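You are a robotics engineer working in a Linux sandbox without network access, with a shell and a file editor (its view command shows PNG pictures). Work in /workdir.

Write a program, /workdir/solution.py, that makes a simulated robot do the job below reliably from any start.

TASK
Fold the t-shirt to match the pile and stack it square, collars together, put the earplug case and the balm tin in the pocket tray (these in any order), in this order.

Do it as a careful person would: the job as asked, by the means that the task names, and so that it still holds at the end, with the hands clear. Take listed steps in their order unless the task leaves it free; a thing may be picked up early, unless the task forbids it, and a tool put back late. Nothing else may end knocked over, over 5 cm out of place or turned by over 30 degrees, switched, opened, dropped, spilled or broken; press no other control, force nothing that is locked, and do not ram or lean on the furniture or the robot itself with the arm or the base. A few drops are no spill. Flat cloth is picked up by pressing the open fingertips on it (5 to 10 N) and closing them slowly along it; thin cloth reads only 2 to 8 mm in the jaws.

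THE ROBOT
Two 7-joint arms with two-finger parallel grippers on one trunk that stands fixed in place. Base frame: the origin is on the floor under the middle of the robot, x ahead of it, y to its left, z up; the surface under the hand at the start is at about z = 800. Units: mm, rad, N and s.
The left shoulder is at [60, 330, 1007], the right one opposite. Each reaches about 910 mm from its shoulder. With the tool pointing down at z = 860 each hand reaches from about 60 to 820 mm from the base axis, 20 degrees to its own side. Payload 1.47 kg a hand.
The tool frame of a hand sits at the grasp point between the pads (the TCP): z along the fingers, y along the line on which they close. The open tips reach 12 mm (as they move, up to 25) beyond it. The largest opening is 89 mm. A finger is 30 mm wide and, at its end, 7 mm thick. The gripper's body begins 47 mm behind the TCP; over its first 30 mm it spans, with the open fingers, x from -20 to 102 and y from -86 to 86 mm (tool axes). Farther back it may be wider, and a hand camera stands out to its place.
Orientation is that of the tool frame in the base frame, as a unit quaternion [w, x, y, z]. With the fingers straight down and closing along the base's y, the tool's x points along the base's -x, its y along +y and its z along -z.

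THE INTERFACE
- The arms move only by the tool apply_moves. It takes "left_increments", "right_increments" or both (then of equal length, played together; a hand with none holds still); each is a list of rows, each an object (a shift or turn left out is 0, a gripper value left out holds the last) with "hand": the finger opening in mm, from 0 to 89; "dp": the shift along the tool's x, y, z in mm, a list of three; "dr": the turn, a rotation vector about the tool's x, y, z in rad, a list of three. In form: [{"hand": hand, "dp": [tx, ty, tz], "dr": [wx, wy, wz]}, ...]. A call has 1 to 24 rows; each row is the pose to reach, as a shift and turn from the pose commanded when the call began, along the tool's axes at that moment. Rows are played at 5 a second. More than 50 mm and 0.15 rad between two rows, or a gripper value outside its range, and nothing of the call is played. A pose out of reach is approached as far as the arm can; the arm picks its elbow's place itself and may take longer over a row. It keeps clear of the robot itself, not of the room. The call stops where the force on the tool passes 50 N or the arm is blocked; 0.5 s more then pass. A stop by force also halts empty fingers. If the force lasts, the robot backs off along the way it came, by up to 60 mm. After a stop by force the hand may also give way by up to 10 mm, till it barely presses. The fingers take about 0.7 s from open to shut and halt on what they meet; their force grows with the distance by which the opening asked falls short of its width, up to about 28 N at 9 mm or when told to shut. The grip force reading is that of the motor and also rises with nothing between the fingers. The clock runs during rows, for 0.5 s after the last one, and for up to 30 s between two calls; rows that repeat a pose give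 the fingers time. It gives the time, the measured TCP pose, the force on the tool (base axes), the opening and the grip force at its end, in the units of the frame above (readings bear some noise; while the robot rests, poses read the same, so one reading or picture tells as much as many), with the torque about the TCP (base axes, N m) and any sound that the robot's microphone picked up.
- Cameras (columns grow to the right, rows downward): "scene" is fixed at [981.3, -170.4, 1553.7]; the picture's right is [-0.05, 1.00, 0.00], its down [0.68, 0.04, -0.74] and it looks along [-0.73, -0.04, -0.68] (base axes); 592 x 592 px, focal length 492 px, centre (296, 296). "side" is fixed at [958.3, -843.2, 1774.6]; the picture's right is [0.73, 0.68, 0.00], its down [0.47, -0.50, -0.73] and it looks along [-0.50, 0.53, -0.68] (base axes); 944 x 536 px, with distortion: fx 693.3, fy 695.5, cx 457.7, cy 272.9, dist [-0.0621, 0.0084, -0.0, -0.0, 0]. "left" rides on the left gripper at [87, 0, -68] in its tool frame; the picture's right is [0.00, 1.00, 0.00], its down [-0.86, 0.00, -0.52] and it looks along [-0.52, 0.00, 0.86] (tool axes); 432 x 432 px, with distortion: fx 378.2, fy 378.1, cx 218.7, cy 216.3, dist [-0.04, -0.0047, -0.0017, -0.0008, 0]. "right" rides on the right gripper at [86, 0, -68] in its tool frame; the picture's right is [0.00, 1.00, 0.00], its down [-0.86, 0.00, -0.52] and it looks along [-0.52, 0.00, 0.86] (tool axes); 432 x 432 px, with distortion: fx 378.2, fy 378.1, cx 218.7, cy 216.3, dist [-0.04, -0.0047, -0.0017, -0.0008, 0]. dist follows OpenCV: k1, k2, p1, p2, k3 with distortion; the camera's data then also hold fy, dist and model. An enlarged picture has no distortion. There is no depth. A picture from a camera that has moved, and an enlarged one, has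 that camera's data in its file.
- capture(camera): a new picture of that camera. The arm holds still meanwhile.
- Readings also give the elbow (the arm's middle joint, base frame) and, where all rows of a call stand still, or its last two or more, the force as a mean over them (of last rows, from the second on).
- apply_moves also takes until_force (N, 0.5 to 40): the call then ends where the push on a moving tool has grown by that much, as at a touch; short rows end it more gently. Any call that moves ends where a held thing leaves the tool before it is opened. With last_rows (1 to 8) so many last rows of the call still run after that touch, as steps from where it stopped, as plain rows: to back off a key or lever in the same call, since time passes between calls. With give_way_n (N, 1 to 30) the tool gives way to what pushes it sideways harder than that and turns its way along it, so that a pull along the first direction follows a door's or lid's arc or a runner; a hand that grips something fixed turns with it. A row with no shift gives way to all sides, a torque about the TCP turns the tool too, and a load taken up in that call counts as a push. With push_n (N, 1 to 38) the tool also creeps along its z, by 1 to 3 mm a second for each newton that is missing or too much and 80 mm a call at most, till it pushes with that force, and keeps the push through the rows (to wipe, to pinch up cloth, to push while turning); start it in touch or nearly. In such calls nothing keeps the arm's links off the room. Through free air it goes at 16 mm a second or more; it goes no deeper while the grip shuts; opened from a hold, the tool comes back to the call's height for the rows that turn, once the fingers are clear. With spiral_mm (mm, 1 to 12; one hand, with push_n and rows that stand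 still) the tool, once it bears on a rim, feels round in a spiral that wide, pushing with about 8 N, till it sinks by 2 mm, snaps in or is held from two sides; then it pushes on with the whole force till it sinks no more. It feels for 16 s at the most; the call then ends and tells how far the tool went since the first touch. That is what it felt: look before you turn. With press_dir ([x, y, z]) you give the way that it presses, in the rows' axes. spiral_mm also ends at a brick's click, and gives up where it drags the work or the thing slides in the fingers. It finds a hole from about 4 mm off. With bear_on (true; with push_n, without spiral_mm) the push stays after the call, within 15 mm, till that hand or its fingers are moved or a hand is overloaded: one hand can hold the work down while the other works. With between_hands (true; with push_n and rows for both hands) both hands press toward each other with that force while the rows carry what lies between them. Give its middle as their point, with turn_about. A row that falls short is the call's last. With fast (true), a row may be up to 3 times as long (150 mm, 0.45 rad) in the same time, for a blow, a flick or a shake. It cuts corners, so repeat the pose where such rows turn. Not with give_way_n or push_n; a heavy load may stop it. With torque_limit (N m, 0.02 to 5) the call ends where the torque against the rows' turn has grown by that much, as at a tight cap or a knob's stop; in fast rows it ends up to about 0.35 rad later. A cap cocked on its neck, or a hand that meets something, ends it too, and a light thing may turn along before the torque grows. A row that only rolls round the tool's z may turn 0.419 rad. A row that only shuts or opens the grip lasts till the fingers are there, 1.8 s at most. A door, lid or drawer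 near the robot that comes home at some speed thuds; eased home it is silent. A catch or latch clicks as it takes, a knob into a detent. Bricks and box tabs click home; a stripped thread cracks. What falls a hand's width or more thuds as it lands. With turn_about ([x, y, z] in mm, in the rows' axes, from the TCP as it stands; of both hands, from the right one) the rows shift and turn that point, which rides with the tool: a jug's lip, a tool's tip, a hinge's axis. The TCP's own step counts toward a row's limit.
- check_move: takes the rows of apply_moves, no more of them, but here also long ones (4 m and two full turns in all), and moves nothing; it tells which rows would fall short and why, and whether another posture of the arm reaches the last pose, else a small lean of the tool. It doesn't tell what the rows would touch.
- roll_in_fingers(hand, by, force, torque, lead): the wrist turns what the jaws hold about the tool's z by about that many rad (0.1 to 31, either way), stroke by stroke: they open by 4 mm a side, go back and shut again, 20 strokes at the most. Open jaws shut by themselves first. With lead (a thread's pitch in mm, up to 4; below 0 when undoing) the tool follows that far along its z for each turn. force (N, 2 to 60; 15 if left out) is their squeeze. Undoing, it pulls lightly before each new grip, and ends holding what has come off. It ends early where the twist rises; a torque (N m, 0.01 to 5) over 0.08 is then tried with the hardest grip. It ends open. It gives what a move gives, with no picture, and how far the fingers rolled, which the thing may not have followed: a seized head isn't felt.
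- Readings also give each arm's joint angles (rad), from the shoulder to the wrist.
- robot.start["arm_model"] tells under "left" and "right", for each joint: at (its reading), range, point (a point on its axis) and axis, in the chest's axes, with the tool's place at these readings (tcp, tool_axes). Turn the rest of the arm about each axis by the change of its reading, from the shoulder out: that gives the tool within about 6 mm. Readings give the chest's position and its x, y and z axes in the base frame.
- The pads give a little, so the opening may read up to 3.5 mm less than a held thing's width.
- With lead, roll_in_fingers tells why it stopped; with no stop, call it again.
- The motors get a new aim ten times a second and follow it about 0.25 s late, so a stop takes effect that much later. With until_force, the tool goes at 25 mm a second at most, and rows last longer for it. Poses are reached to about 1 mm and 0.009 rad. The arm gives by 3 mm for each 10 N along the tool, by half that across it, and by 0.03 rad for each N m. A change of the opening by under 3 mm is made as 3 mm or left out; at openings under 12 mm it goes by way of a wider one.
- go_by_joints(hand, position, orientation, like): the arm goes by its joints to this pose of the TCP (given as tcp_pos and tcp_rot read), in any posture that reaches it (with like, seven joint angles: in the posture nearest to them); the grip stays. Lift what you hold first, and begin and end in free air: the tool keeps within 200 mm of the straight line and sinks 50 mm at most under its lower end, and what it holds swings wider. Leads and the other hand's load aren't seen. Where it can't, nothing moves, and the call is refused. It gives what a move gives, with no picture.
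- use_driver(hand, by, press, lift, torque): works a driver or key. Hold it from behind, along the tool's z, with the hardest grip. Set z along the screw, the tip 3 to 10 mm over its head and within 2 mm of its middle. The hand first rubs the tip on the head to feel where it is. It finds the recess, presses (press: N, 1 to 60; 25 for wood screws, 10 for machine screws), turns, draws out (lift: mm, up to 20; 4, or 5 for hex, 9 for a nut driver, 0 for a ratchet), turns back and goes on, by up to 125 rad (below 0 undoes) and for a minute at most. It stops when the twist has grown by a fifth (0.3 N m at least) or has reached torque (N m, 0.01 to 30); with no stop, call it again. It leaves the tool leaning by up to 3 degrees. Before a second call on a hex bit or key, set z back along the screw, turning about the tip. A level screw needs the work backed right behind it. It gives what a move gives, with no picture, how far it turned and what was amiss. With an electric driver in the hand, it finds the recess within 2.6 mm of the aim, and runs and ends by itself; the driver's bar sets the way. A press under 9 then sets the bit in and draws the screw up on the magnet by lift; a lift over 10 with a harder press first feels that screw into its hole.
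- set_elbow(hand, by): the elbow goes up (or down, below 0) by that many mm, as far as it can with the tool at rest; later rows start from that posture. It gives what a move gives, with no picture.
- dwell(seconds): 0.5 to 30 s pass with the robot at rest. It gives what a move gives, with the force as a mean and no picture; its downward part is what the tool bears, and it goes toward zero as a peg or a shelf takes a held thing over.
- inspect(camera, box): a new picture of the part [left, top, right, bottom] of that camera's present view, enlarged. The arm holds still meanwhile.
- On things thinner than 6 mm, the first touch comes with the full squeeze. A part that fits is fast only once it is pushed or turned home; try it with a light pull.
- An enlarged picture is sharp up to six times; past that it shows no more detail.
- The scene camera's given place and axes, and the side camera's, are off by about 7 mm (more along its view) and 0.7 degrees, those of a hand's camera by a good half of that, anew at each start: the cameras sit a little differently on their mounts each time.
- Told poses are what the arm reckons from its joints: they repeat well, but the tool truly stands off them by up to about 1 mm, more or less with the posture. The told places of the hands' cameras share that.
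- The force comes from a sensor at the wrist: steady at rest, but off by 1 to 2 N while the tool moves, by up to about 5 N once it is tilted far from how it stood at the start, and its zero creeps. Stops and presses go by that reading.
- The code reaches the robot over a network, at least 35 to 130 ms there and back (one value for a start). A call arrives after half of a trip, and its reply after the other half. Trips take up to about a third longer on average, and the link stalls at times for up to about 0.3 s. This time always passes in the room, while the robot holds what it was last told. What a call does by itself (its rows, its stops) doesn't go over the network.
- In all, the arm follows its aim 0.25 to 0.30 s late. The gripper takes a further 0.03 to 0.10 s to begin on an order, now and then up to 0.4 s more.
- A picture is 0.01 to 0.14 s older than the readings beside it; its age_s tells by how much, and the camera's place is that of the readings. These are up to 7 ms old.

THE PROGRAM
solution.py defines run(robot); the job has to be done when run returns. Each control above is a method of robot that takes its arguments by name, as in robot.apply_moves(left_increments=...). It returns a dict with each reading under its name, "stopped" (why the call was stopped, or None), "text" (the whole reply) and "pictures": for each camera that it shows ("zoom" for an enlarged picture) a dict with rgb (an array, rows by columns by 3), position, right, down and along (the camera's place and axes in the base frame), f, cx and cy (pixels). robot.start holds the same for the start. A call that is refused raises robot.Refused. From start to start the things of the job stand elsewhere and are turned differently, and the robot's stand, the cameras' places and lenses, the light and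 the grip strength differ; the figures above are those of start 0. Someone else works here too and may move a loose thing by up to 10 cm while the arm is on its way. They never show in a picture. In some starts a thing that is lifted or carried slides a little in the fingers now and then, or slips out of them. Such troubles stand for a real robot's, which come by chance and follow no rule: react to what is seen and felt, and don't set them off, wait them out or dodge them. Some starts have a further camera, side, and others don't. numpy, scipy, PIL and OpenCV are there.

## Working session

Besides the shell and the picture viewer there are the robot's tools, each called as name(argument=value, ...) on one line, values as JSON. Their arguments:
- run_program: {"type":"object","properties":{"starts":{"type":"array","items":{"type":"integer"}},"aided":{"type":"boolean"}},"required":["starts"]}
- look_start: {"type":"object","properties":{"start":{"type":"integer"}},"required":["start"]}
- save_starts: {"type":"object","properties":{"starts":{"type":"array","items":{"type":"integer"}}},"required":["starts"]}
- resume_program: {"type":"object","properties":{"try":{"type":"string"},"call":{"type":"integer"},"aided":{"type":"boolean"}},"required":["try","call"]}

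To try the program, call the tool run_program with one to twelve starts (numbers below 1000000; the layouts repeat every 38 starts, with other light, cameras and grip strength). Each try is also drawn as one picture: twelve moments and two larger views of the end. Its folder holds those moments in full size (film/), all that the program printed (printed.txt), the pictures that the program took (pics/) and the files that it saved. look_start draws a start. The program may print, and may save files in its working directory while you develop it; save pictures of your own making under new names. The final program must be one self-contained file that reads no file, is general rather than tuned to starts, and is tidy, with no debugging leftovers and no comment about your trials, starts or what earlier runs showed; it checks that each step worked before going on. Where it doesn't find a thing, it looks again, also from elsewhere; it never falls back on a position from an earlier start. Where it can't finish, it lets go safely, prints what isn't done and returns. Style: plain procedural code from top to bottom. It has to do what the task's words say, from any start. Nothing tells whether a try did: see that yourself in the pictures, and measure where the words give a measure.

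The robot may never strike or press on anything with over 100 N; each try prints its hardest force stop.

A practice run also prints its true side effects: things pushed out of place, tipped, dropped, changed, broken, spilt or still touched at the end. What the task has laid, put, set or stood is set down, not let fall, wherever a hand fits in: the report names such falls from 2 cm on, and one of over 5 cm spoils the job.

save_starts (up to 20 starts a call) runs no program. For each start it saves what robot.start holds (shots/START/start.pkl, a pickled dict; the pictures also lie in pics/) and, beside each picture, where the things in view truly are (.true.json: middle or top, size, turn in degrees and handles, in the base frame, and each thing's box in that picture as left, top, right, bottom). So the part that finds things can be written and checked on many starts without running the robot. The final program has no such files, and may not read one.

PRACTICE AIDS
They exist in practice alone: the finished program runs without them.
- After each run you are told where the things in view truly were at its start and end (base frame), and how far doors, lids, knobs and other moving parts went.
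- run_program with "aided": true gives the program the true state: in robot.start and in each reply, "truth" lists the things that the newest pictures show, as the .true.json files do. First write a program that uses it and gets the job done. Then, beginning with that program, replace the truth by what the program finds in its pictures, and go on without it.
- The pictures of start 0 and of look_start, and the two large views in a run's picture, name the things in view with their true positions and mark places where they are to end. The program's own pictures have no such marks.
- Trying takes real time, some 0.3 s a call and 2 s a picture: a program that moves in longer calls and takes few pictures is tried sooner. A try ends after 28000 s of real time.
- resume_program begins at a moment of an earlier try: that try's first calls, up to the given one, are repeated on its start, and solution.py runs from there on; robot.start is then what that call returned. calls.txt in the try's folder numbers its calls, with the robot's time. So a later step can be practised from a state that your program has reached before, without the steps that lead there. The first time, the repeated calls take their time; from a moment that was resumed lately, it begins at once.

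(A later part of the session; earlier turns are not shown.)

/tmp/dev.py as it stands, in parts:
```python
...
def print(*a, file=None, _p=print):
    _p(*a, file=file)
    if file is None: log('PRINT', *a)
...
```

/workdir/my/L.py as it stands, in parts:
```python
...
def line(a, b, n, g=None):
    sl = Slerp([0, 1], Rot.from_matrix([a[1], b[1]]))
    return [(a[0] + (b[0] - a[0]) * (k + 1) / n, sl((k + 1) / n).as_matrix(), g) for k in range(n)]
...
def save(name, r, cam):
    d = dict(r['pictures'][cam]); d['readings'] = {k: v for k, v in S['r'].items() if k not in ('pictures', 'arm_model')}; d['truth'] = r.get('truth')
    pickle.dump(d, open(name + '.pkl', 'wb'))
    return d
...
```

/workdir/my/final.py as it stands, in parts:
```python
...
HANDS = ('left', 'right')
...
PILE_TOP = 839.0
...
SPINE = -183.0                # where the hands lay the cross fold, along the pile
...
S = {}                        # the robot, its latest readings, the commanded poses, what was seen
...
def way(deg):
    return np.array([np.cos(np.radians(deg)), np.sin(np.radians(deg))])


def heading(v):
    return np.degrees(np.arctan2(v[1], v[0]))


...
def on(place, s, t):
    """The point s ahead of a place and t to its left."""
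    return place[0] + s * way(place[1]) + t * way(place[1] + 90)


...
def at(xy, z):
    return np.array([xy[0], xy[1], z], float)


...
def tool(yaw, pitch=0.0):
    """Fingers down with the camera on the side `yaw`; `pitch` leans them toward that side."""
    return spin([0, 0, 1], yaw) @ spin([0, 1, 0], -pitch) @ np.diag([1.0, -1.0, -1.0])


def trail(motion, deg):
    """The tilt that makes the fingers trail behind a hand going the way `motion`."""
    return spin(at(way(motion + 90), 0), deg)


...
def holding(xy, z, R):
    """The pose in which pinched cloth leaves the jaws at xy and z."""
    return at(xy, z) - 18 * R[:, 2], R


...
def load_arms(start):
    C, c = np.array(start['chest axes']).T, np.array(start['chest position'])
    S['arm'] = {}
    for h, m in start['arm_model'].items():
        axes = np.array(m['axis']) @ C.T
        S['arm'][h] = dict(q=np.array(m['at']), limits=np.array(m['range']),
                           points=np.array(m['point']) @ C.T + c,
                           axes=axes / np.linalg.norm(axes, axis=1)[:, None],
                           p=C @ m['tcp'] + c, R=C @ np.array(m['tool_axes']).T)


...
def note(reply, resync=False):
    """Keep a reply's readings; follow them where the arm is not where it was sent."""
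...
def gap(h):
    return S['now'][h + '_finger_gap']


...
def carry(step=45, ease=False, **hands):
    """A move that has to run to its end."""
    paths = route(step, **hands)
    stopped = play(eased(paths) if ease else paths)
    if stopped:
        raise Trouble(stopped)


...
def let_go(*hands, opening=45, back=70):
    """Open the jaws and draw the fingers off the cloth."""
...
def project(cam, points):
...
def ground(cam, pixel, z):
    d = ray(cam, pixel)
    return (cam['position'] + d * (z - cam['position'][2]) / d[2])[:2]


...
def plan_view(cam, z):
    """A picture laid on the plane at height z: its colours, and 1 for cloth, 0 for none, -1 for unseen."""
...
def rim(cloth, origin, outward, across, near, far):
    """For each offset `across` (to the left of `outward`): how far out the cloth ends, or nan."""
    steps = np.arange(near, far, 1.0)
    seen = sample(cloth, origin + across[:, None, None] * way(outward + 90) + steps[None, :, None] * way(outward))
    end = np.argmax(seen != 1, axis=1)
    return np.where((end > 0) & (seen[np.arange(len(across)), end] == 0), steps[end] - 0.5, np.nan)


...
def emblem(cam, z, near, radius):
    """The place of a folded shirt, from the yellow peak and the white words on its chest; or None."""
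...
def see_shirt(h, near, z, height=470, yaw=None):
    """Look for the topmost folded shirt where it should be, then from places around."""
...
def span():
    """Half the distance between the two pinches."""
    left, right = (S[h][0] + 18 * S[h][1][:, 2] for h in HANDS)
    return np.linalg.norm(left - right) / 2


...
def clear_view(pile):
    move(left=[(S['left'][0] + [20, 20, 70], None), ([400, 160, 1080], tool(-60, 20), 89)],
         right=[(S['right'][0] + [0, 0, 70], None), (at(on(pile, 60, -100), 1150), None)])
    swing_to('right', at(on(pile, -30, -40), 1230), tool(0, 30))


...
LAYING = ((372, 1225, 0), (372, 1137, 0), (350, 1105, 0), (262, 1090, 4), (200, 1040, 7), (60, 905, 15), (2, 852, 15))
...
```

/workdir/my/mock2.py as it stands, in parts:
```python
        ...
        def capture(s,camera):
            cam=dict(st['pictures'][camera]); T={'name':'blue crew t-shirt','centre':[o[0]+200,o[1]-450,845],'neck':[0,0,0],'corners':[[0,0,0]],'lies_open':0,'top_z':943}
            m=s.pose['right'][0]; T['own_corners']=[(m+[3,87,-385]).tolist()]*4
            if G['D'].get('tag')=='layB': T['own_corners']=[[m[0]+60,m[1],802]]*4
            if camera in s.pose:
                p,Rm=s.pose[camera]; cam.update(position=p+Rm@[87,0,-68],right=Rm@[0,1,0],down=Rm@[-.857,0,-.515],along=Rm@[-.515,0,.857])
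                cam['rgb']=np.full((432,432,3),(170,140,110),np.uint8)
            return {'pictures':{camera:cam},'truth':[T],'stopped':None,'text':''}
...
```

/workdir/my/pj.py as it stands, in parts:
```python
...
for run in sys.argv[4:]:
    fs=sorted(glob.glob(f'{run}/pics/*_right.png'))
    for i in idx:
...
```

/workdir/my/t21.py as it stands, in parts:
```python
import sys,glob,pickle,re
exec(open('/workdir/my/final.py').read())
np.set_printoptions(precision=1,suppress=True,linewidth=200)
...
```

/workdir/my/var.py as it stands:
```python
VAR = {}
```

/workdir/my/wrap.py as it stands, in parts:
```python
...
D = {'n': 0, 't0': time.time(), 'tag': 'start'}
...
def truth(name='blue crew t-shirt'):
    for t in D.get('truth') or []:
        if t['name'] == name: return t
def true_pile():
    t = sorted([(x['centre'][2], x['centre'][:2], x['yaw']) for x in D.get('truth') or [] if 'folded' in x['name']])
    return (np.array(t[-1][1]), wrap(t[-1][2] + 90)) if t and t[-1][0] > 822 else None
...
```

```bash
cd /workdir; cat > my/pm.py <<'EOF'
# pm.py out cols idx z run... : plan views of the end state in the shirt's own frame, with a 372 x 286 box, and outline measures
import sys,glob,json
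exec(open('/workdir/my/final.py').read())
from PIL import Image
out,cols,idx,z=sys.argv[1],int(sys.argv[2]),int(sys.argv[3]),float(sys.argv[4]); ims=[]
def load(f):
    c=json.load(open(f.replace('.png','.json'))); c['rgb']=np.array(Image.open(f).convert('RGB'))
    for k in ('position','right','down','along'): c[k]=np.array(c[k],float)
    return c
for run in sys.argv[5:]:
    fs=sorted(glob.glob(f'{run}/pics/*_right.png')); c=load(fs[idx])
    near=ground(c,(216,200),z); sh=emblem(c,z+3,near,220)
    if sh is None: print(run,'no emblem'); continue
    cloth=plan_view(c,z)[1]
    L=rim(cloth,sh[0],sh[1]+90,np.array([-150.,-75,0,75,130]),60,260); R=rim(cloth,sh[0],sh[1]-90,-np.array([-150.,-75,0,75,130]),60,260)
    N=rim(cloth,sh[0],sh[1]+180,-np.array([-110.,-55,0,55,110]),60,260); F=rim(cloth,sh[0],sh[1],np.array([-110.,-70,0,70,110]),60,260)
    print(run.split('start')[1],'L',L.round(),'R',R.round(),'near',N.round(),'far',F.round(),'W %.0f Len %.0f'%(np.nanmedian(L+R),np.nanmedian(N)+np.nanmax(F)))
    W,res=200,1.05
    s,t=np.meshgrid(np.arange(240,-240,-res),np.arange(W,-W,-res),indexing='ij')
    G=sh[0]+(s[...,None]-8)*way(sh[1])+t[...,None]*way(sh[1]+90)
    im=cv2.remap(c['rgb'],project(c,np.dstack([G,np.full_like(s,z)])).astype(np.float32),None,cv2.INTER_CUBIC)
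    im=np.clip(255*(im/max(np.percentile(im,97),1))**0.8,0,255).astype(np.uint8)
    P=lambda s,t:(int((W-t)/res),int((240-s)/res))
    for a in (-1,1):
        for b in (-1,1):
            cv2.line(im,P(186*a,143*b),P(156*a,143*b),(255,0,0),1); cv2.line(im,P(186*a,143*b),P(186*a,113*b),(255,0,0),1)
        cv2.line(im,P(15,143*a),P(-15,143*a),(255,0,0),1); cv2.line(im,P(186*a,15),P(186*a,-15),(255,0,0),1)
    cv2.putText(im,run.split('start')[1],(3,15),0,0.6,(255,255,0),2); ims.append(im)
while len(ims)%cols: ims.append(ims[0]*0)
Image.fromarray(np.vstack([np.hstack(ims[i:i+cols]) for i in range(0,len(ims),cols)])).save(out)
EOF
python3 my/pm.py my/v.png 4 -1 850 runs/036_start*
```

```text
380 L [150. 166. 160. 154. 152.] R [108. 114. 114. 116. 120.] near [164. 170. 172. 174. 174.] far [134. 192. 200. 190. 166.] W 271 Len 373
381 L [102. 142. 148. 150. 150.] R [126. 136. 140. 138. 136.] near [186. 188. 182. 180. 186.] far [156. 168. 152. 168. 148.] W 285 Len 354
382 L [124. 138. 146. 146. 142.] R [130. 136. 136. 134. 128.] near [186. 188. 188. 186. 186.] far [160. 184. 160. 168. 158.] W 274 Len 370
383 L [ 94. 136. 140. 144. 146.] R [ nan 136. 134. 128. 126.] near [176. 178. 178. 182. 190.] far [164. 166. 154. 168. 146.] W 272 Len 345
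384 L [124. 140. 142. 148. 152.] R [118. 126. 128. 126. 118.] near [182. 198. 190. 190. 192.] far [158. 172. 158. 160. 156.] W 270 Len 363
385 L [124. 148. 150. 156. 162.] R [ nan 130. 130. 124. 116.] near [184. 192. 190. 188. 192.] far [158. 170. 154. 174. 154.] W 279 Len 363
386 L [124. 144. 146. 152. 154.] R [132. 136. 136. 130. 130.] near [190. 192. 186. 184. 188.] far [164. 176. 162. 174. 156.] W 282 Len 365
387 L [128. 140. 146. 150. 154.] R [136. 138. 136. 130. 124.] near [180. 180. 180. 178. 184.] far [162. 172. 156. 174. 156.] W 278 Len 355
388 L [116. 146. 148. 152. 154.] R [134. 130. 130. 126. 122.] near [168. 178. 176. 172. 178.] far [162. 176. 152. 160. 152.] W 277 Len 353
389 L [122. 142. 146. 148. 152.] R [ nan 134. 132. 126. 120.] near [186. 188. 190. 188. 192.] far [158. 172. 158. 170. 156.] W 275 Len 360
390 L [122. 138. 144. 146. 144.] R [138. 140. 142. 136. 132.] near [192. 196. 196. 192. 198.] far [166. 180. 160. 172. 160.] W 279 Len 375
391 L [118. 142. 142. 146. 150.] R [140. 142. 138. 134. 128.] near [182. 184. 182. 182. 190.] far [158. 174. 154. 170. 154.] W 279 Len 357
```

View /workdir/my/v.png

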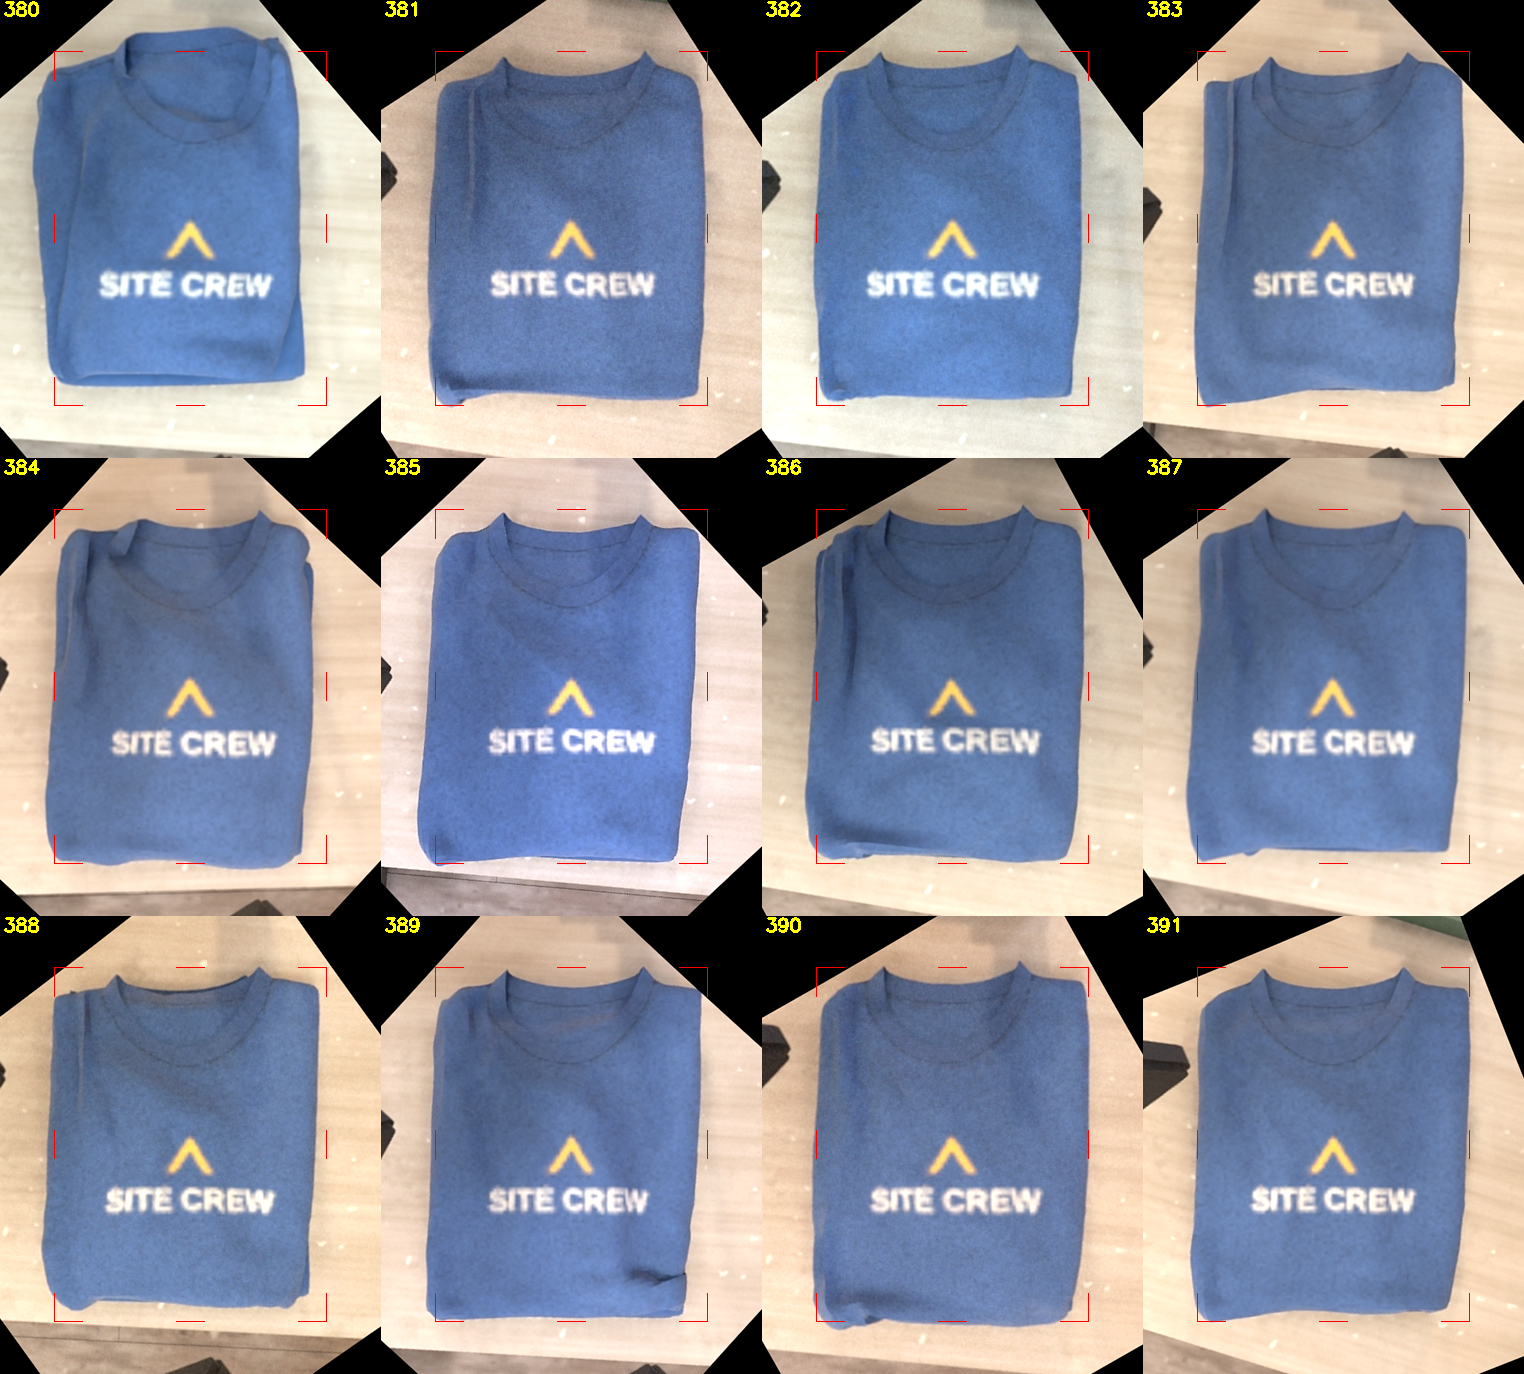

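```bash
cd /workdir; sed -n 78,90p runs/036_start380/calls.txt; cat my/wrap.py; echo ------; cat my/exp.py; echo -----; cat my/x2_full.py; ls my
```

```text
78 152.5 s apply_moves
79 153.7 s apply_moves
80 157.9 s apply_moves
81 159.7 s apply_moves
82 164.1 s apply_moves
83 166.7 s apply_moves
84 170.0 s apply_moves
85 172.4 s go_by_joints
86 173.8 s apply_moves
87 173.8 s capture
88 175.6 s go_by_joints
89 179.2 s go_by_joints
90 181.8 s apply_moves


# ================================================================ development wrapper
import os, pickle, time
np.set_printoptions(precision=0, suppress=True, linewidth=220)
D = {'n': 0, 't0': time.time(), 'tag': 'start'}
def start_no(): return int(os.getcwd().split('start')[-1])
def log(*a):
    with open('log.txt', 'a') as f: print('[%.0f %.1f]' % (time.time() - D['t0'], S['now']['time'] if 'now' in S else 0), *a, file=f)
_note = note
def note(reply, resync=False):
    _note(reply, resync); r = reply
    extra = [l.strip()[:160] for l in r['text'].split('\n') if 'reach' in l or 'sound' in l or 'short' in l]
    log('   ', *['%s%s F%s g%.1f' % (h[0], np.array(r[h + '_tcp_pos']), np.array(r[h + '_force']), r[h + '_finger_gap']) for h in HANDS], 'N %.0f %.0f' % (r['left_grip_force'], r['right_grip_force']), r.get('stopped') or '', *extra)
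    return reply
def photo(h):
    r = S['robot'].capture(camera=h); cam = dict(r['pictures'][h])
    cam.update({key: np.asarray(cam[key], float) for key in ('position', 'right', 'down', 'along')})
    cam['cx'], cam['cy'] = np.array([cam['cx'], cam['cy']]) + S['skew'].get(h, 0)
    D['n'] += 1; D['truth'] = r.get('truth')
    pickle.dump(dict(cam, truth=r.get('truth'), readings={k: v for k, v in S['now'].items() if k not in ('pictures', 'arm_model')}), open('p%02d_%s_%s.pkl' % (D['n'], D['tag'], h), 'wb'))
    return cam
def truth(name='blue crew t-shirt'):
    for t in D.get('truth') or []:
        if t['name'] == name: return t
def true_pile():
    t = sorted([(x['centre'][2], x['centre'][:2], x['yaw']) for x in D.get('truth') or [] if 'folded' in x['name']])
    return (np.array(t[-1][1]), wrap(t[-1][2] + 90)) if t and t[-1][0] > 822 else None
def report(tag):
    t, pile = truth(), true_pile()
    slabs = sorted([(x['centre'][2], x['centre'][:2], x['yaw']) for x in D.get('truth') or [] if 'folded' in x['name']])
    if t and pile:
        log(tag, 'top_z', t['top_z'], 'corners', *[within(pile, np.array(c[:2])) for c in t['corners']], 'neck', within(pile, np.array(t['neck'][:2])),
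            'lower slab', within(pile, np.array(slabs[0][1])), '%.1f' % (slabs[0][2] - slabs[-1][2]))
def short(v):
    if isinstance(v, (tuple, list)): return '(' + ' '.join(map(short, v)) + ')'
    return '%.1f' % v if isinstance(v, (float, np.floating)) else str(v)
def staged(name, tag):
    f = globals()[name]
    def g(*a):
        D['tag'] = tag + (a[0] if tag == 'put' else ''); log('=====', D['tag'])
        r = f(*a); log('RESULT', name, short(r), 'true pile', short(true_pile()))
        if tag in ('lay2', 'jfold', 'home', 'check'): report('STATE ' + tag)
        if tag in ('pat', 'home'): extra(tag, a, r)
        return r
    globals()[name] = g
def corner_view(pile, tag):
    D['tag'] = tag; look_down(on(pile, -25, -20), 580, pile[1] + 37, behind=200); report('STATE ' + tag)
def extra(tag, a, r):
    if tag == 'pat':
        pile = a[0]; D['tag'] = 'low'
        move(right=(at(on(pile, -120, -300), 950), tool(pile[1] + 90, 55), 89)); photo('right'); move(right=(at(on(pile, -120, -250), 1050), None))
for _n, _t in dict(survey='survey', fetch='fetch', take_heap='heap', place_pile='place', first_cuff='air', second_cuff='layB', lay_by_cuffs='spread', measure_flat='flat',
                   cross_fold='lay2', side_folds='jfold', push_home='home', pat='pat', is_square='check', put_away='put', give_up='giveup').items(): staged(_n, _t)
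_run = run
def run(robot):
    exec(VAR.get(start_no(), ''), globals()); log(start_no(), VAR.get(start_no(), ''))
    try: _run(robot)
    except Exception:
        import traceback; log(traceback.format_exc())
    raise SystemExit
def print(*a, file=None, _p=print):
    _p(*a, file=file)
    if file is None: log('PRINT', *a)
------

# ================================================================ experiment harness
import re
def setup(robot, src):
    S.update(robot=robot, skew={h: np.zeros(2) for h in HANDS})
    k = int(src.split('start')[1])
    note(robot.start, True)
    load_arms(pickle.load(open('/workdir/shots/%d/start.pkl' % (k % 38), 'rb')))
    L = open('/workdir/runs/%s/log.txt' % src).read()
    def place(name):
        m = re.search(r'RESULT %s \(+\[([^\]]*)\] ([-0-9.]+)\)( [-0-9.]+)?' % name, L)
        return (np.array(m[1].split(), float), float(m[2])), float(m[3] or 0)
    import glob
    first = pickle.load(open(sorted(glob.glob('/workdir/runs/%s/p*_right.pkl' % src))[0], 'rb')); last = pickle.load(open(sorted(glob.glob('/workdir/runs/%s/p*_right.pkl' % src))[-1], 'rb'))
    S['skew']['right'] = np.array([last['cx'] - first['cx'], last['cy'] - first['cy']])
    pile = place('place_pile')[0]; shirt, back = place('cross_fold')
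    D['tp'] = re.search(r'RESULT place_pile .*true pile \(\[([^\]]*)\] ([-0-9.]+)\)', L); D['tp'] = (np.array(D['tp'][1].split(), float), float(D['tp'][2]))
    return (on(pile, 0, CREEP), pile[1]), shirt, back
def state(tag):
    t = truth()
    if t:
        pile = true_pile() or D['tp']
        C = within(pile, np.array(t['corners'])[:, :2]); C = C[np.argsort([heading(c) % 360 for c in C])]
        print(tag, 'top', t['top_z'] - 839, 'mean', t['centre'][2] - 839, 'FL NL NR FR', C.ravel(), 'neck', within(pile, np.array(t['neck'][:2])),
              'own', *[np.r_[within(pile, np.array(c[:2])), c[2] - 839] for c in t['own_corners']])
def snap(tag, xy, z, size=330, cams=('scene', 'side')):
    from PIL import Image
    st = pickle.load(open('/workdir/runs/%s/../../shots/%d/start.pkl' % (SRC, int(SRC.split('start')[1]) % 38), 'rb'))
    for c in cams:
        try:
            cam = S['robot'].capture(camera=c)['pictures'][c]
        except Exception: continue
        cam = dict(cam); cam.update({key: np.asarray(cam[key], float) for key in ('position', 'right', 'down', 'along')})
        p = at(xy, z); u = project(cam, p); r = size * cam['f'] / ((p - cam['position']) @ cam['along']); H, W = cam['rgb'].shape[:2]
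        box = [int(max(u[0] - r, 0)), int(max(u[1] - r, 0)), int(min(u[0] + r, W - 1)), int(min(u[1] + r, H - 1))]
        r = S['robot'].inspect(camera=c, box=box); D['truth'] = r.get('truth'); D['n'] += 1
        Image.fromarray(r['pictures']['zoom']['rgb']).save('z%02d_%s_%s.png' % (D['n'], tag, c))
    state(tag)
def views(pile, tag):
    D['tag'] = tag + 'low'
    move(right=(at(on(pile, -60, -330), 1010), tool(pile[1] + 90, 75), 89)); photo('right'); state(tag)
    move(right=(at(on(pile, -120, -250), 1080), tool(pile[1] + 60, 40)))
    D['tag'] = tag + 'top'; look_down(on(pile, -25, -20), 580, pile[1] + 37, behind=200)
def run(robot):
    try: experiment(*setup(robot, SRC))
    except Exception:
        import traceback; print(traceback.format_exc())
    raise SystemExit
-----
def run(robot):
    S.update(robot=robot, skew={h: np.zeros(2) for h in HANDS})
    note(robot.start, True)
    load_arms(pickle.load(open('/workdir/shots/%d/start.pkl' % (325 % 38), 'rb')))
    import glob
    src = '028_start325'
    first = pickle.load(open(sorted(glob.glob('/workdir/runs/%s/p*_right.pkl' % src))[0], 'rb')); last = pickle.load(open(sorted(glob.glob('/workdir/runs/%s/p*_right.pkl' % src))[-1], 'rb'))
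    S['skew']['right'] = np.array([last['cx'] - first['cx'], last['cy'] - first['cy']])
    S['bench'] = np.array([257., -40]); pile = (np.array([534., -317]), 3.4)
    log('RESULT place_pile', short(pile))
    try:
        play({'left': [(*S['left'], g) for g in (3, 3, 0, 0)]})
        aside = -80
        end = np.clip(S['bench'][0] + DRILL - 100 - on(pile, 0, 273)[0], 60, 130)
        start = max(end - 480, (215 - on(pile, 0, aside + 300)[0]) / way(pile[1])[0])
        def hands(*stops):
            return {h: [(at(on(pile, s, aside + side * half), z), tool(pile[1] + yaw, pitches[HANDS.index(h)]))
                        for s, z, half, *pitches in stops] for h, side, yaw in (('left', 1, -90), ('right', -1, 75))}
        play(route(6, **hands((start + 120, 1350, 370, 50, 40))), until_force=3)
        half = np.linalg.norm(S['left'][0] - S['right'][0]) / 2 - 6
        carry(**hands((start, 1340, half, 50, 40), (start, min(1330, PILE_TOP + 0.93 * (end - start)), half, 50, 40),
                      (end - 120, 965, half, 60, 15), (end, 895, half, 60, 5)))
        let_go('left', 'right')
        move(left=[(S['left'][0] + [-60, 60, 30], None), ([380, 300, 1120], tool(-30, 15), 89)],
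             right=[(S['right'][0] + [-30, 0, 80], None), (at(on(pile, 50, -150), 1250), tool(20, 30), 89)])
        cuffs = on(pile, end, aside), pile[1]
        shirt, back = cross_fold(pile, *measure_flat(pile, cuffs))
        aim = (on(pile, 0, CREEP), pile[1])
        shirt = side_folds(aim, shirt, back)
        pat(aim)
        is_square(aim, shirt)
    except Exception:
        import traceback; print(traceback.format_exc())
    raise SystemExit
L.py
airv.py
arm.py
core.py
dev.py
e1.py
e2.py
e3.py
e4.py
e5.py
e6.py
e7.py
exp.py
f1.py
f2.py
final.py
final_021.py
final_022.py
final_028.py
final_036.py
fit.py
fit2.py
kin.py
lib0.py
m1.png
m2.png
m3.png
m4.png
mm.py
mock.py
mock2.py
montage.py
ob.py
om.py
om2.py
pj.py
pk.py
pm.py
pv.py
show.py
st.sh
stubs.py
stubs2.py
sum.sh
t1.py
t10.py
t11.py
t12.py
t13.py
t14.py
t15.py
t16.py
t17.py
t18.py
t19.py
t2.py
t20.py
t21.py
t3.py
t4.py
t5.py
t6.py
t7.py
t8.py
t9.py
things.py
truths.py
v.png
v2.png
var.py
vis.py
wrap.py
x.py
x2.py
x2_full.py
```

```bash
cd /workdir; paste <(sed -n 52,88p runs/036_start380/calls.txt) <(sed -n 52,88p runs/036_start382/calls.txt); cat my/x.py | head -40; ls runs | tail -40 | tr '\n' ' '
```

```text
52 95.4 s apply_moves	52 100.4 s apply_moves
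53 97.1 s apply_moves	53 102.3 s apply_moves
54 99.3 s apply_moves	54 104.5 s apply_moves
55 99.4 s capture	55 104.6 s capture
56 102.2 s apply_moves	56 107.5 s apply_moves
57 103.1 s apply_moves	57 108.6 s apply_moves
58 103.9 s apply_moves	58 109.4 s apply_moves
59 104.7 s apply_moves	59 111.5 s apply_moves
60 106.6 s apply_moves	60 112.9 s apply_moves
61 108.0 s apply_moves	61 116.2 s apply_moves
62 112.1 s apply_moves	62 117.3 s apply_moves
63 113.2 s apply_moves	63 120.0 s apply_moves
64 116.0 s apply_moves	64 124.5 s apply_moves
65 120.5 s apply_moves	65 127.1 s apply_moves
66 123.0 s apply_moves	66 130.1 s apply_moves
67 126.2 s apply_moves	67 131.9 s apply_moves
68 128.5 s apply_moves	68 135.7 s go_by_joints
69 132.2 s go_by_joints	69 135.7 s capture
70 132.3 s capture	70 137.9 s go_by_joints
71 135.1 s go_by_joints	71 139.8 s go_by_joints
72 137.7 s go_by_joints	72 142.6 s apply_moves
73 140.4 s apply_moves	73 143.7 s apply_moves
74 141.4 s apply_moves	74 144.5 s apply_moves
75 142.2 s apply_moves	75 145.4 s apply_moves
76 142.9 s apply_moves	76 147.4 s apply_moves
77 145.1 s apply_moves	77 154.9 s apply_moves
78 152.5 s apply_moves	78 156.1 s apply_moves
79 153.7 s apply_moves	79 161.1 s apply_moves
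80 157.9 s apply_moves	80 163.0 s apply_moves
81 159.7 s apply_moves	81 167.7 s apply_moves
82 164.1 s apply_moves	82 170.3 s apply_moves
83 166.7 s apply_moves	83 172.9 s apply_moves
84 170.0 s apply_moves	84 175.3 s go_by_joints
85 172.4 s go_by_joints	85 176.5 s apply_moves
86 173.8 s apply_moves	86 176.6 s capture
87 173.8 s capture	87 179.3 s go_by_joints
88 175.6 s go_by_joints	88 182.3 s go_by_joints
SRC = '023_start228'
STROKES = ([((None, 70, 25), (None, 70, 0)), ((None, 304, 55), (None, 296, -20)),
            ((195, 434, 55), (140, 426, -40)), ((195, 520, 55), (140, 512, -40))],
           [((135, 440, 55), (80, 432, -40)), ((55, 384, 55), (0, 376, -40)), ((-105, 327, 55), (-160, 319, -40)), ((-160, 287, 55), (-215, 279, -40))],
           [((-105, 259, 55), (-135, 251, -40)), ((-25, 168, 44), (-35, 168, -20)),
            ((71, 72, 40), (56, 72, 0)), ((126, 25, 35), (111, 25, 4))])
def peek(tag):
    D['truth'] = S['robot'].capture(camera='scene').get('truth'); state(tag)
def pats(pile, spots):
    for s, t in spots:
        p, R = fingers_on(on(pile, s, t), PILE_TOP, tool(pile[1] + 90), 89)
        move(right=[(p + [0, 0, 75], R, 89)])
        play(route(8, right=(p, R)), until_force=8); move(right=(p + [0, 0, 75], None)); peek('pat %d %d' % (s, t))
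def experiment(pile, shirt, back):
    global carry
    _c = carry; n = [0]
    def carry(*a, **k):
        _c(*a, **k)
        if len(a) == 2 and a[1] is True:
            n[0] += 1
            if n[0] == 1: peek('lift')
            if n[0] == 2: snap('lay', on(pile, -40, -80), 900, 220)
    side_folds(pile, shirt, back); state('fold'); views(pile, 'a')
    move(right=(at(on(pile, -120, -110), 1020), tool(pile[1] + 90), 89))
    pats(pile, [(-120, -115), (-120, -75), (40, -110)])
028_start311 028_start312 028_start314 028_start315 028_start316 028_start322 028_start325 028_start327 028_start331 028_start336 029_start325 030_start325 031_start325 032_start325 033_start325 034_start325 035_start344 035_start347 035_start350 035_start353 035_start354 035_start355 035_start360 035_start361 035_start363 035_start364 035_start369 035_start379 036_start380 036_start381 036_start382 036_start383 036_start384 036_start385 036_start386 036_start387 036_start388 036_start389 036_start390 036_start391 
```

View /workdir/runs/036_start380/film.png

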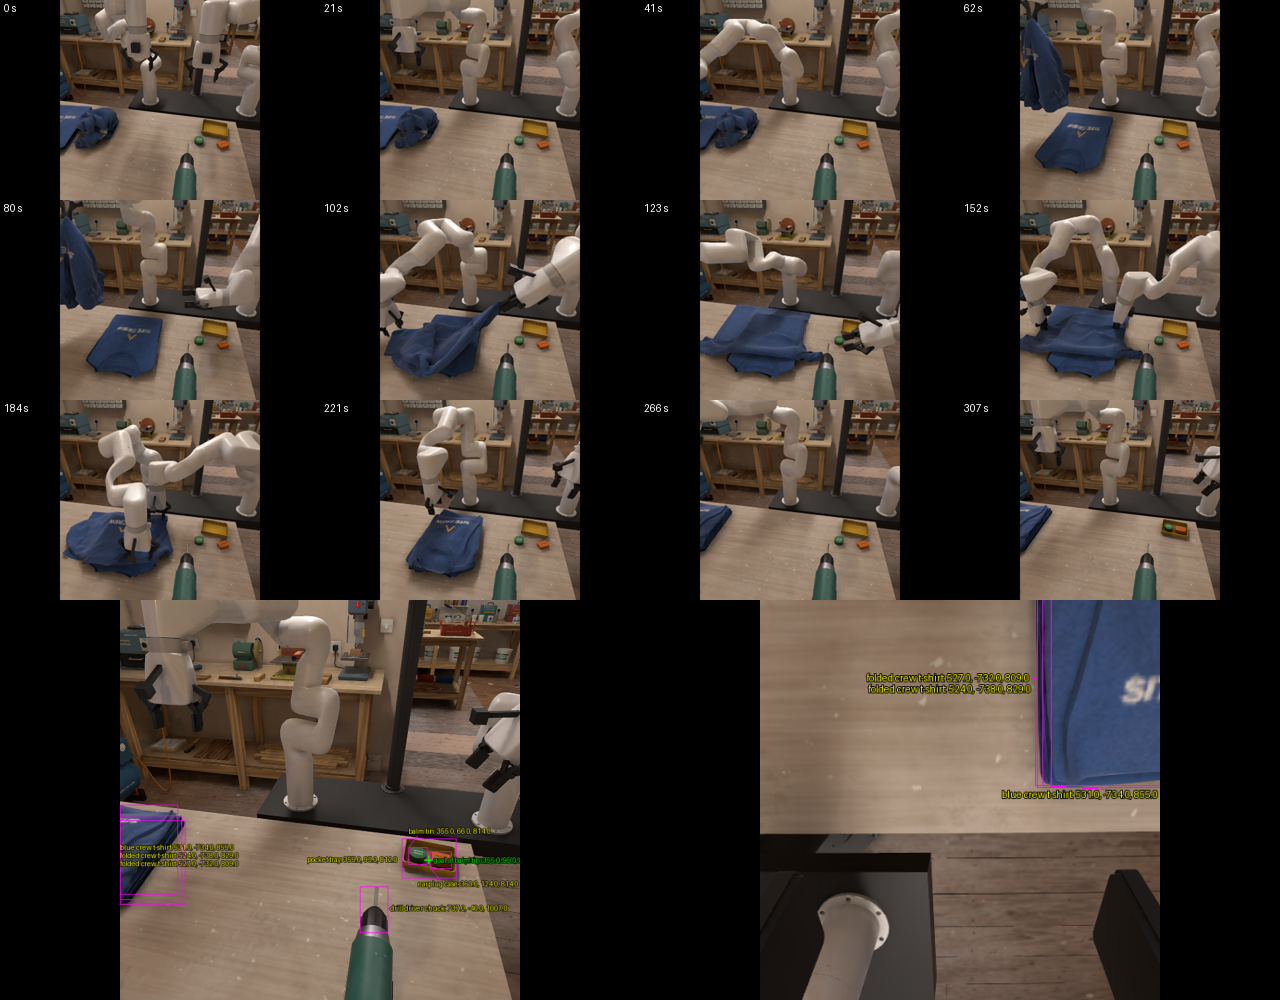

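```bash
cd /workdir; cat > my/x3.py <<'EOF'

def zoom(tag, p, size=330, c='scene'):
    from PIL import Image
    cam = dict(S['robot'].capture(camera=c)['pictures'][c]); cam.update({key: np.asarray(cam[key], float) for key in ('position', 'right', 'down', 'along')})
    D['n'] += 1; Image.fromarray(cam['rgb']).save('z%02d_%s_full.png' % (D['n'], tag))
    u = project(cam, p); r = size * cam['f'] / ((p - cam['position']) @ cam['along']); H, W = cam['rgb'].shape[:2]
    box = [int(max(u[0] - r, 0)), int(max(u[1] - r, 0)), int(min(u[0] + r, W - 1)), int(min(u[1] + r, H - 1))]
    r = S['robot'].inspect(camera=c, box=box); D['truth'] = r.get('truth')
    Image.fromarray(r['pictures']['zoom']['rgb']).save('z%02d_%s.png' % (D['n'], tag))
    print(tag, truth())
def run(robot):
    S.update(robot=robot, skew={h: np.zeros(2) for h in HANDS})
    note(robot.start, True)
    load_arms(pickle.load(open('/workdir/shots/%d/start.pkl' % (380 % 38), 'rb')))
    try:
        l, r = (S[h][0] + 18 * S[h][1][:, 2] for h in HANDS)
        ang = heading((l - r)[:2]) - 90
        spine = (on(((l + r)[:2] / 2, ang), -330, 0), ang); pile = (on(spine, -SPINE, 66), ang)
        print('pile', pile, 'span', span(), gap('left'), gap('right'))
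        zoom('hang', (l + r) / 2 - [0, 0, 200])
        def hands(*stops):
            return {h: [holding(on(place, s, side * t), z, trail(place[1] + 180, tilt) @ tool(place[1] - 90, pitch))
                        for place, s, t, z, tilt in stops] for h, side, pitch in (('left', 1, 15), ('right', -1, 0))}
        half = span() - 6
        carry(**hands(*[(spine, s, half, z, tilt) for s, z, tilt in LAYING]))
        zoom('laid', at(pile[0], 850))
        let_go('left', 'right')
        clear_view(pile)
        D['tag'] = 'lay2'
        shirt = see_shirt('right', pile[0], PILE_TOP + 4, 620, 0)
        print(truth(), true_pile(), shirt)
    except Exception:
        import traceback; print(traceback.format_exc())
    raise SystemExit
EOF
cat my/final.py my/wrap.py my/var.py my/x3.py > solution.py
```

```text
(no output)
```

resume_program(try="036_start380", call=79, aided=true)

```text
start 380: the program ran to its end; ended at 161 s after 3 calls; force stops 0; side effects: crew pile was pushed out of place; crew tee is still touched; picture: runs/037_start380/film.png
truly, at the start (base frame, mm): blue crew t-shirt middle [480.0, -499.0, 845.0], its own corners (two of the hem, then the upper outer ends) [[373.0, -510.0, 808.0], [492.0, -492.0, 801.0], [379.0, -567.0, 801.0], [406.0, -442.0, 801.0]], the middle of its top edge [609.0, -528.0, 803.0], 11% lying open; earplug case middle [461.0, 128.0, 810.0], turned -61.0 degrees; pocket tray top [355.0, 95.0, 804.0], turned -97.0 degrees; balm tin middle [456.0, 17.0, 810.0], turned -90.0 degrees; pocket tray middle [355.0, 95.0, 812.0], turned -97.0 degrees; drill driver chuck middle [737.0, -40.0, 1007.0], turned to -0.0 degrees (shut 0.0, open 360.0)
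truly, at the end (base frame, mm): blue crew t-shirt middle [311.0, -393.0, 830.0], its own corners (two of the hem, then the upper outer ends) [[409.0, -172.0, 836.0], [467.0, -597.0, 802.0], [326.0, -617.0, 801.0], [364.0, -166.0, 815.0]], the middle of its top edge [484.0, -395.0, 841.0], 42% lying open; earplug case middle [461.0, 128.0, 810.0], turned -61.0 degrees; pocket tray top [355.0, 95.0, 804.0], turned -97.0 degrees; balm tin middle [456.0, 17.0, 810.0], turned -90.0 degrees; folded crew t-shirt middle [533.0, -307.0, 829.0], turned -87.0 degrees; folded crew t-shirt middle [534.0, -326.0, 809.0], turned -89.0 degrees; pocket tray middle [355.0, 95.0, 812.0], turned -97.0 degrees
truly, parts that move: drill driver chuck turns from 0 (shut) to 360 (open) degrees: -0 at the start, -0 to -0 on the way, -0 at the end; glue gun trigger slides from 0 (shut) to 12 (open) mm: -0 at the start, -0 to -0 on the way, -0 at the end; glue gun switch turns from -8 (shut) to 8 (open) degrees: -8 at the start, -8 to -8 on the way, -8 at the end; fluted dowel slides from 0 (shut) to 25 (open) mm: 0 at the start, 0 to 0 on the way, 0 at the end; drill driver trigger slides from 0 (shut) to 8 (open) mm: -0 at the start, -0 to -0 on the way, -0 at the end; drill driver battery release button slides from 0 (shut) to 4 (open) mm: -0 at the start, -0 to -0 on the way, -0 at the end; drill driver direction switch slides from 0 (shut) to 8 (open) mm: 0 at the start, 0 to 0 on the way, 0 at the end; arbor press ram slides from 0 (shut) to 40 (open) mm: -0 at the start, -0 to -0 on the way, -0 at the end
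pile (array([ 312., -339.]), np.float64(5.241030724462391)) span 192.30412196274787 2.8 4.5
hang {'name': 'blue crew t-shirt', 'centre': [473.0, -378.0, 817.0], 'corners': [[628.0, -720.0, 813.0], [575.0, -55.0, 808.0], [227.0, -169.0, 712.0], [227.0, -624.0, 735.0]], 'top_z': 865.0, 'own_corners': [[223.0, -173.0, 700.0], [237.0, -633.0, 734.0], [610.0, -701.0, 802.0], [552.0, -62.0, 818.0]], 'lies_open': 0.56, 'neck': [501.0, -376.0, 847.0]}
Traceback (most recent call last):
  File "solution.py", line 1165, in run
    carry(**hands(*[(spine, s, half, z, tilt) for s, z, tilt in LAYING]))
    ~~~~~^^^^^^^^^^^^^^^^^^^^^^^^^^^^^^^^^^^^^^^^^^^^^^^^^^^^^^^^^^^^^^^^
  File "solution.py", line 254, in carry
    raise Trouble(stopped)
<run_path>.Trouble: stopped in row 24 (left hand): the arm was blocked (arm near the other arm); the commanded pose is now the measured one
```

resume_program(try="036_start380", call=81, aided=true)

```text
start 380: the program ran to its end; ended at 174 s after 10 calls; force stops 0; side effects: crew pile was pushed out of place; picture: runs/038_start380/film.png
truly, at the start (base frame, mm): blue crew t-shirt middle [480.0, -499.0, 845.0], its own corners (two of the hem, then the upper outer ends) [[373.0, -510.0, 808.0], [492.0, -492.0, 801.0], [379.0, -567.0, 801.0], [406.0, -442.0, 801.0]], the middle of its top edge [609.0, -528.0, 803.0], 11% lying open; earplug case middle [461.0, 128.0, 810.0], turned -61.0 degrees; pocket tray top [355.0, 95.0, 804.0], turned -97.0 degrees; balm tin middle [456.0, 17.0, 810.0], turned -90.0 degrees; pocket tray middle [355.0, 95.0, 812.0], turned -97.0 degrees; drill driver chuck middle [737.0, -40.0, 1007.0], turned to -0.0 degrees (shut 0.0, open 360.0)
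truly, at the end (base frame, mm): blue crew t-shirt middle [513.0, -377.0, 833.0], its own corners (two of the hem, then the upper outer ends) [[644.0, -157.0, 814.0], [663.0, -585.0, 802.0], [517.0, -607.0, 801.0], [568.0, -127.0, 803.0]], the middle of its top edge [702.0, -391.0, 841.0], 47% lying open; earplug case middle [461.0, 128.0, 810.0], turned -61.0 degrees; pocket tray top [355.0, 95.0, 804.0], turned -97.0 degrees; balm tin middle [456.0, 17.0, 810.0], turned -90.0 degrees; pocket tray middle [355.0, 95.0, 812.0], turned -97.0 degrees; drill driver chuck middle [737.0, -40.0, 1007.0], turned to -0.0 degrees (shut 0.0, open 360.0)
truly, parts that move: drill driver chuck turns from 0 (shut) to 360 (open) degrees: -0 at the start, -0 to -0 on the way, -0 at the end; drill driver battery release button slides from 0 (shut) to 4 (open) mm: -0 at the start, -0 to -0 on the way, -0 at the end; drill driver trigger slides from 0 (shut) to 8 (open) mm: -0 at the start, -0 to -0 on the way, -0 at the end; fluted dowel slides from 0 (shut) to 25 (open) mm: 0 at the start, 0 to 0 on the way, 0 at the end; drill driver direction switch slides from 0 (shut) to 8 (open) mm: 0 at the start, 0 to 0 on the way, 0 at the end; arbor press lever turns from 0 (shut) to 100 (open) degrees: -0 at the start, -0 to -0 on the way, -0 at the end; arbor press ram slides from 0 (shut) to 40 (open) mm: -0 at the start, -0 to -0 on the way, -0 at the end
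pile (array([ 543., -314.]), np.float64(2.7332852930214813)) span 211.054714343412 2.5 4.5
hang {'name': 'blue crew t-shirt', 'centre': [702.0, -375.0, 1083.0], 'corners': [[759.0, -638.0, 1021.0], [716.0, -110.0, 1025.0], [611.0, -177.0, 958.0], [683.0, -617.0, 1155.0]], 'top_z': 1256.0, 'own_corners': [[603.0, -187.0, 934.0], [686.0, -594.0, 932.0], [692.0, -617.0, 1026.0], [696.0, -120.0, 1010.0]], 'lies_open': 0.12, 'neck': [698.0, -400.0, 896.0]}
laid {'name': 'blue crew t-shirt', 'centre': [513.0, -378.0, 836.0], 'corners': [[666.0, -599.0, 802.0], [648.0, -153.0, 826.0], [351.0, -157.0, 842.0], [378.0, -620.0, 856.0]], 'top_z': 872.0, 'own_corners': [[643.0, -156.0, 814.0], [664.0, -585.0, 802.0], [517.0, -607.0, 801.0], [568.0, -127.0, 803.0]], 'lies_open': 0.46, 'neck': [702.0, -391.0, 841.0]}
{'name': 'blue crew t-shirt', 'centre': [513.0, -377.0, 833.0], 'corners': [[666.0, -599.0, 802.0], [648.0, -152.0, 826.0], [355.0, -160.0, 838.0], [358.0, -604.0, 817.0]], 'top_z': 869.0, 'own_corners': [[644.0, -157.0, 814.0], [663.0, -585.0, 802.0], [517.0, -607.0, 801.0], [568.0, -127.0, 803.0]], 'lies_open': 0.47, 'neck': [702.0, -391.0, 841.0]} None (array([ 520., -368.]), np.float64(2.5022480944894148))
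```

```bash
cd /workdir; cp my/final.py solution.py; ls runs/038_start380 runs/038_start380/pics; python3 - <<'EOF'
from PIL import Image
import glob
fs=sorted(glob.glob('/workdir/runs/038_start380/z*.png'))+sorted(glob.glob('/workdir/runs/038_start380/pics/*right.png'))[-1:]
ims=[Image.open(f).convert('RGB').resize((560,560)).point(lambda v:min(255,int(255*(v/200)**0.7))) for f in fs if 'full' not in f]
W=Image.new('RGB',(560*len(ims),560))
for i,m in enumerate(ims): W.paste(m,(560*i,0))
W.save('/workdir/my/v.png')
EOF
```

```text
runs/038_start380:
calls.txt
film
film.png
log.txt
p03_lay2_right.pkl
pics
printed.txt
solution.py
z01_hang.png
z01_hang_full.png
z02_laid.png
z02_laid_full.png

runs/038_start380/pics:
105_scene.json
105_scene.png
106_zoom.json
106_zoom.png
108_scene.json
108_scene.png
109_zoom.json
109_zoom.png
115_right.json
115_right.png
```

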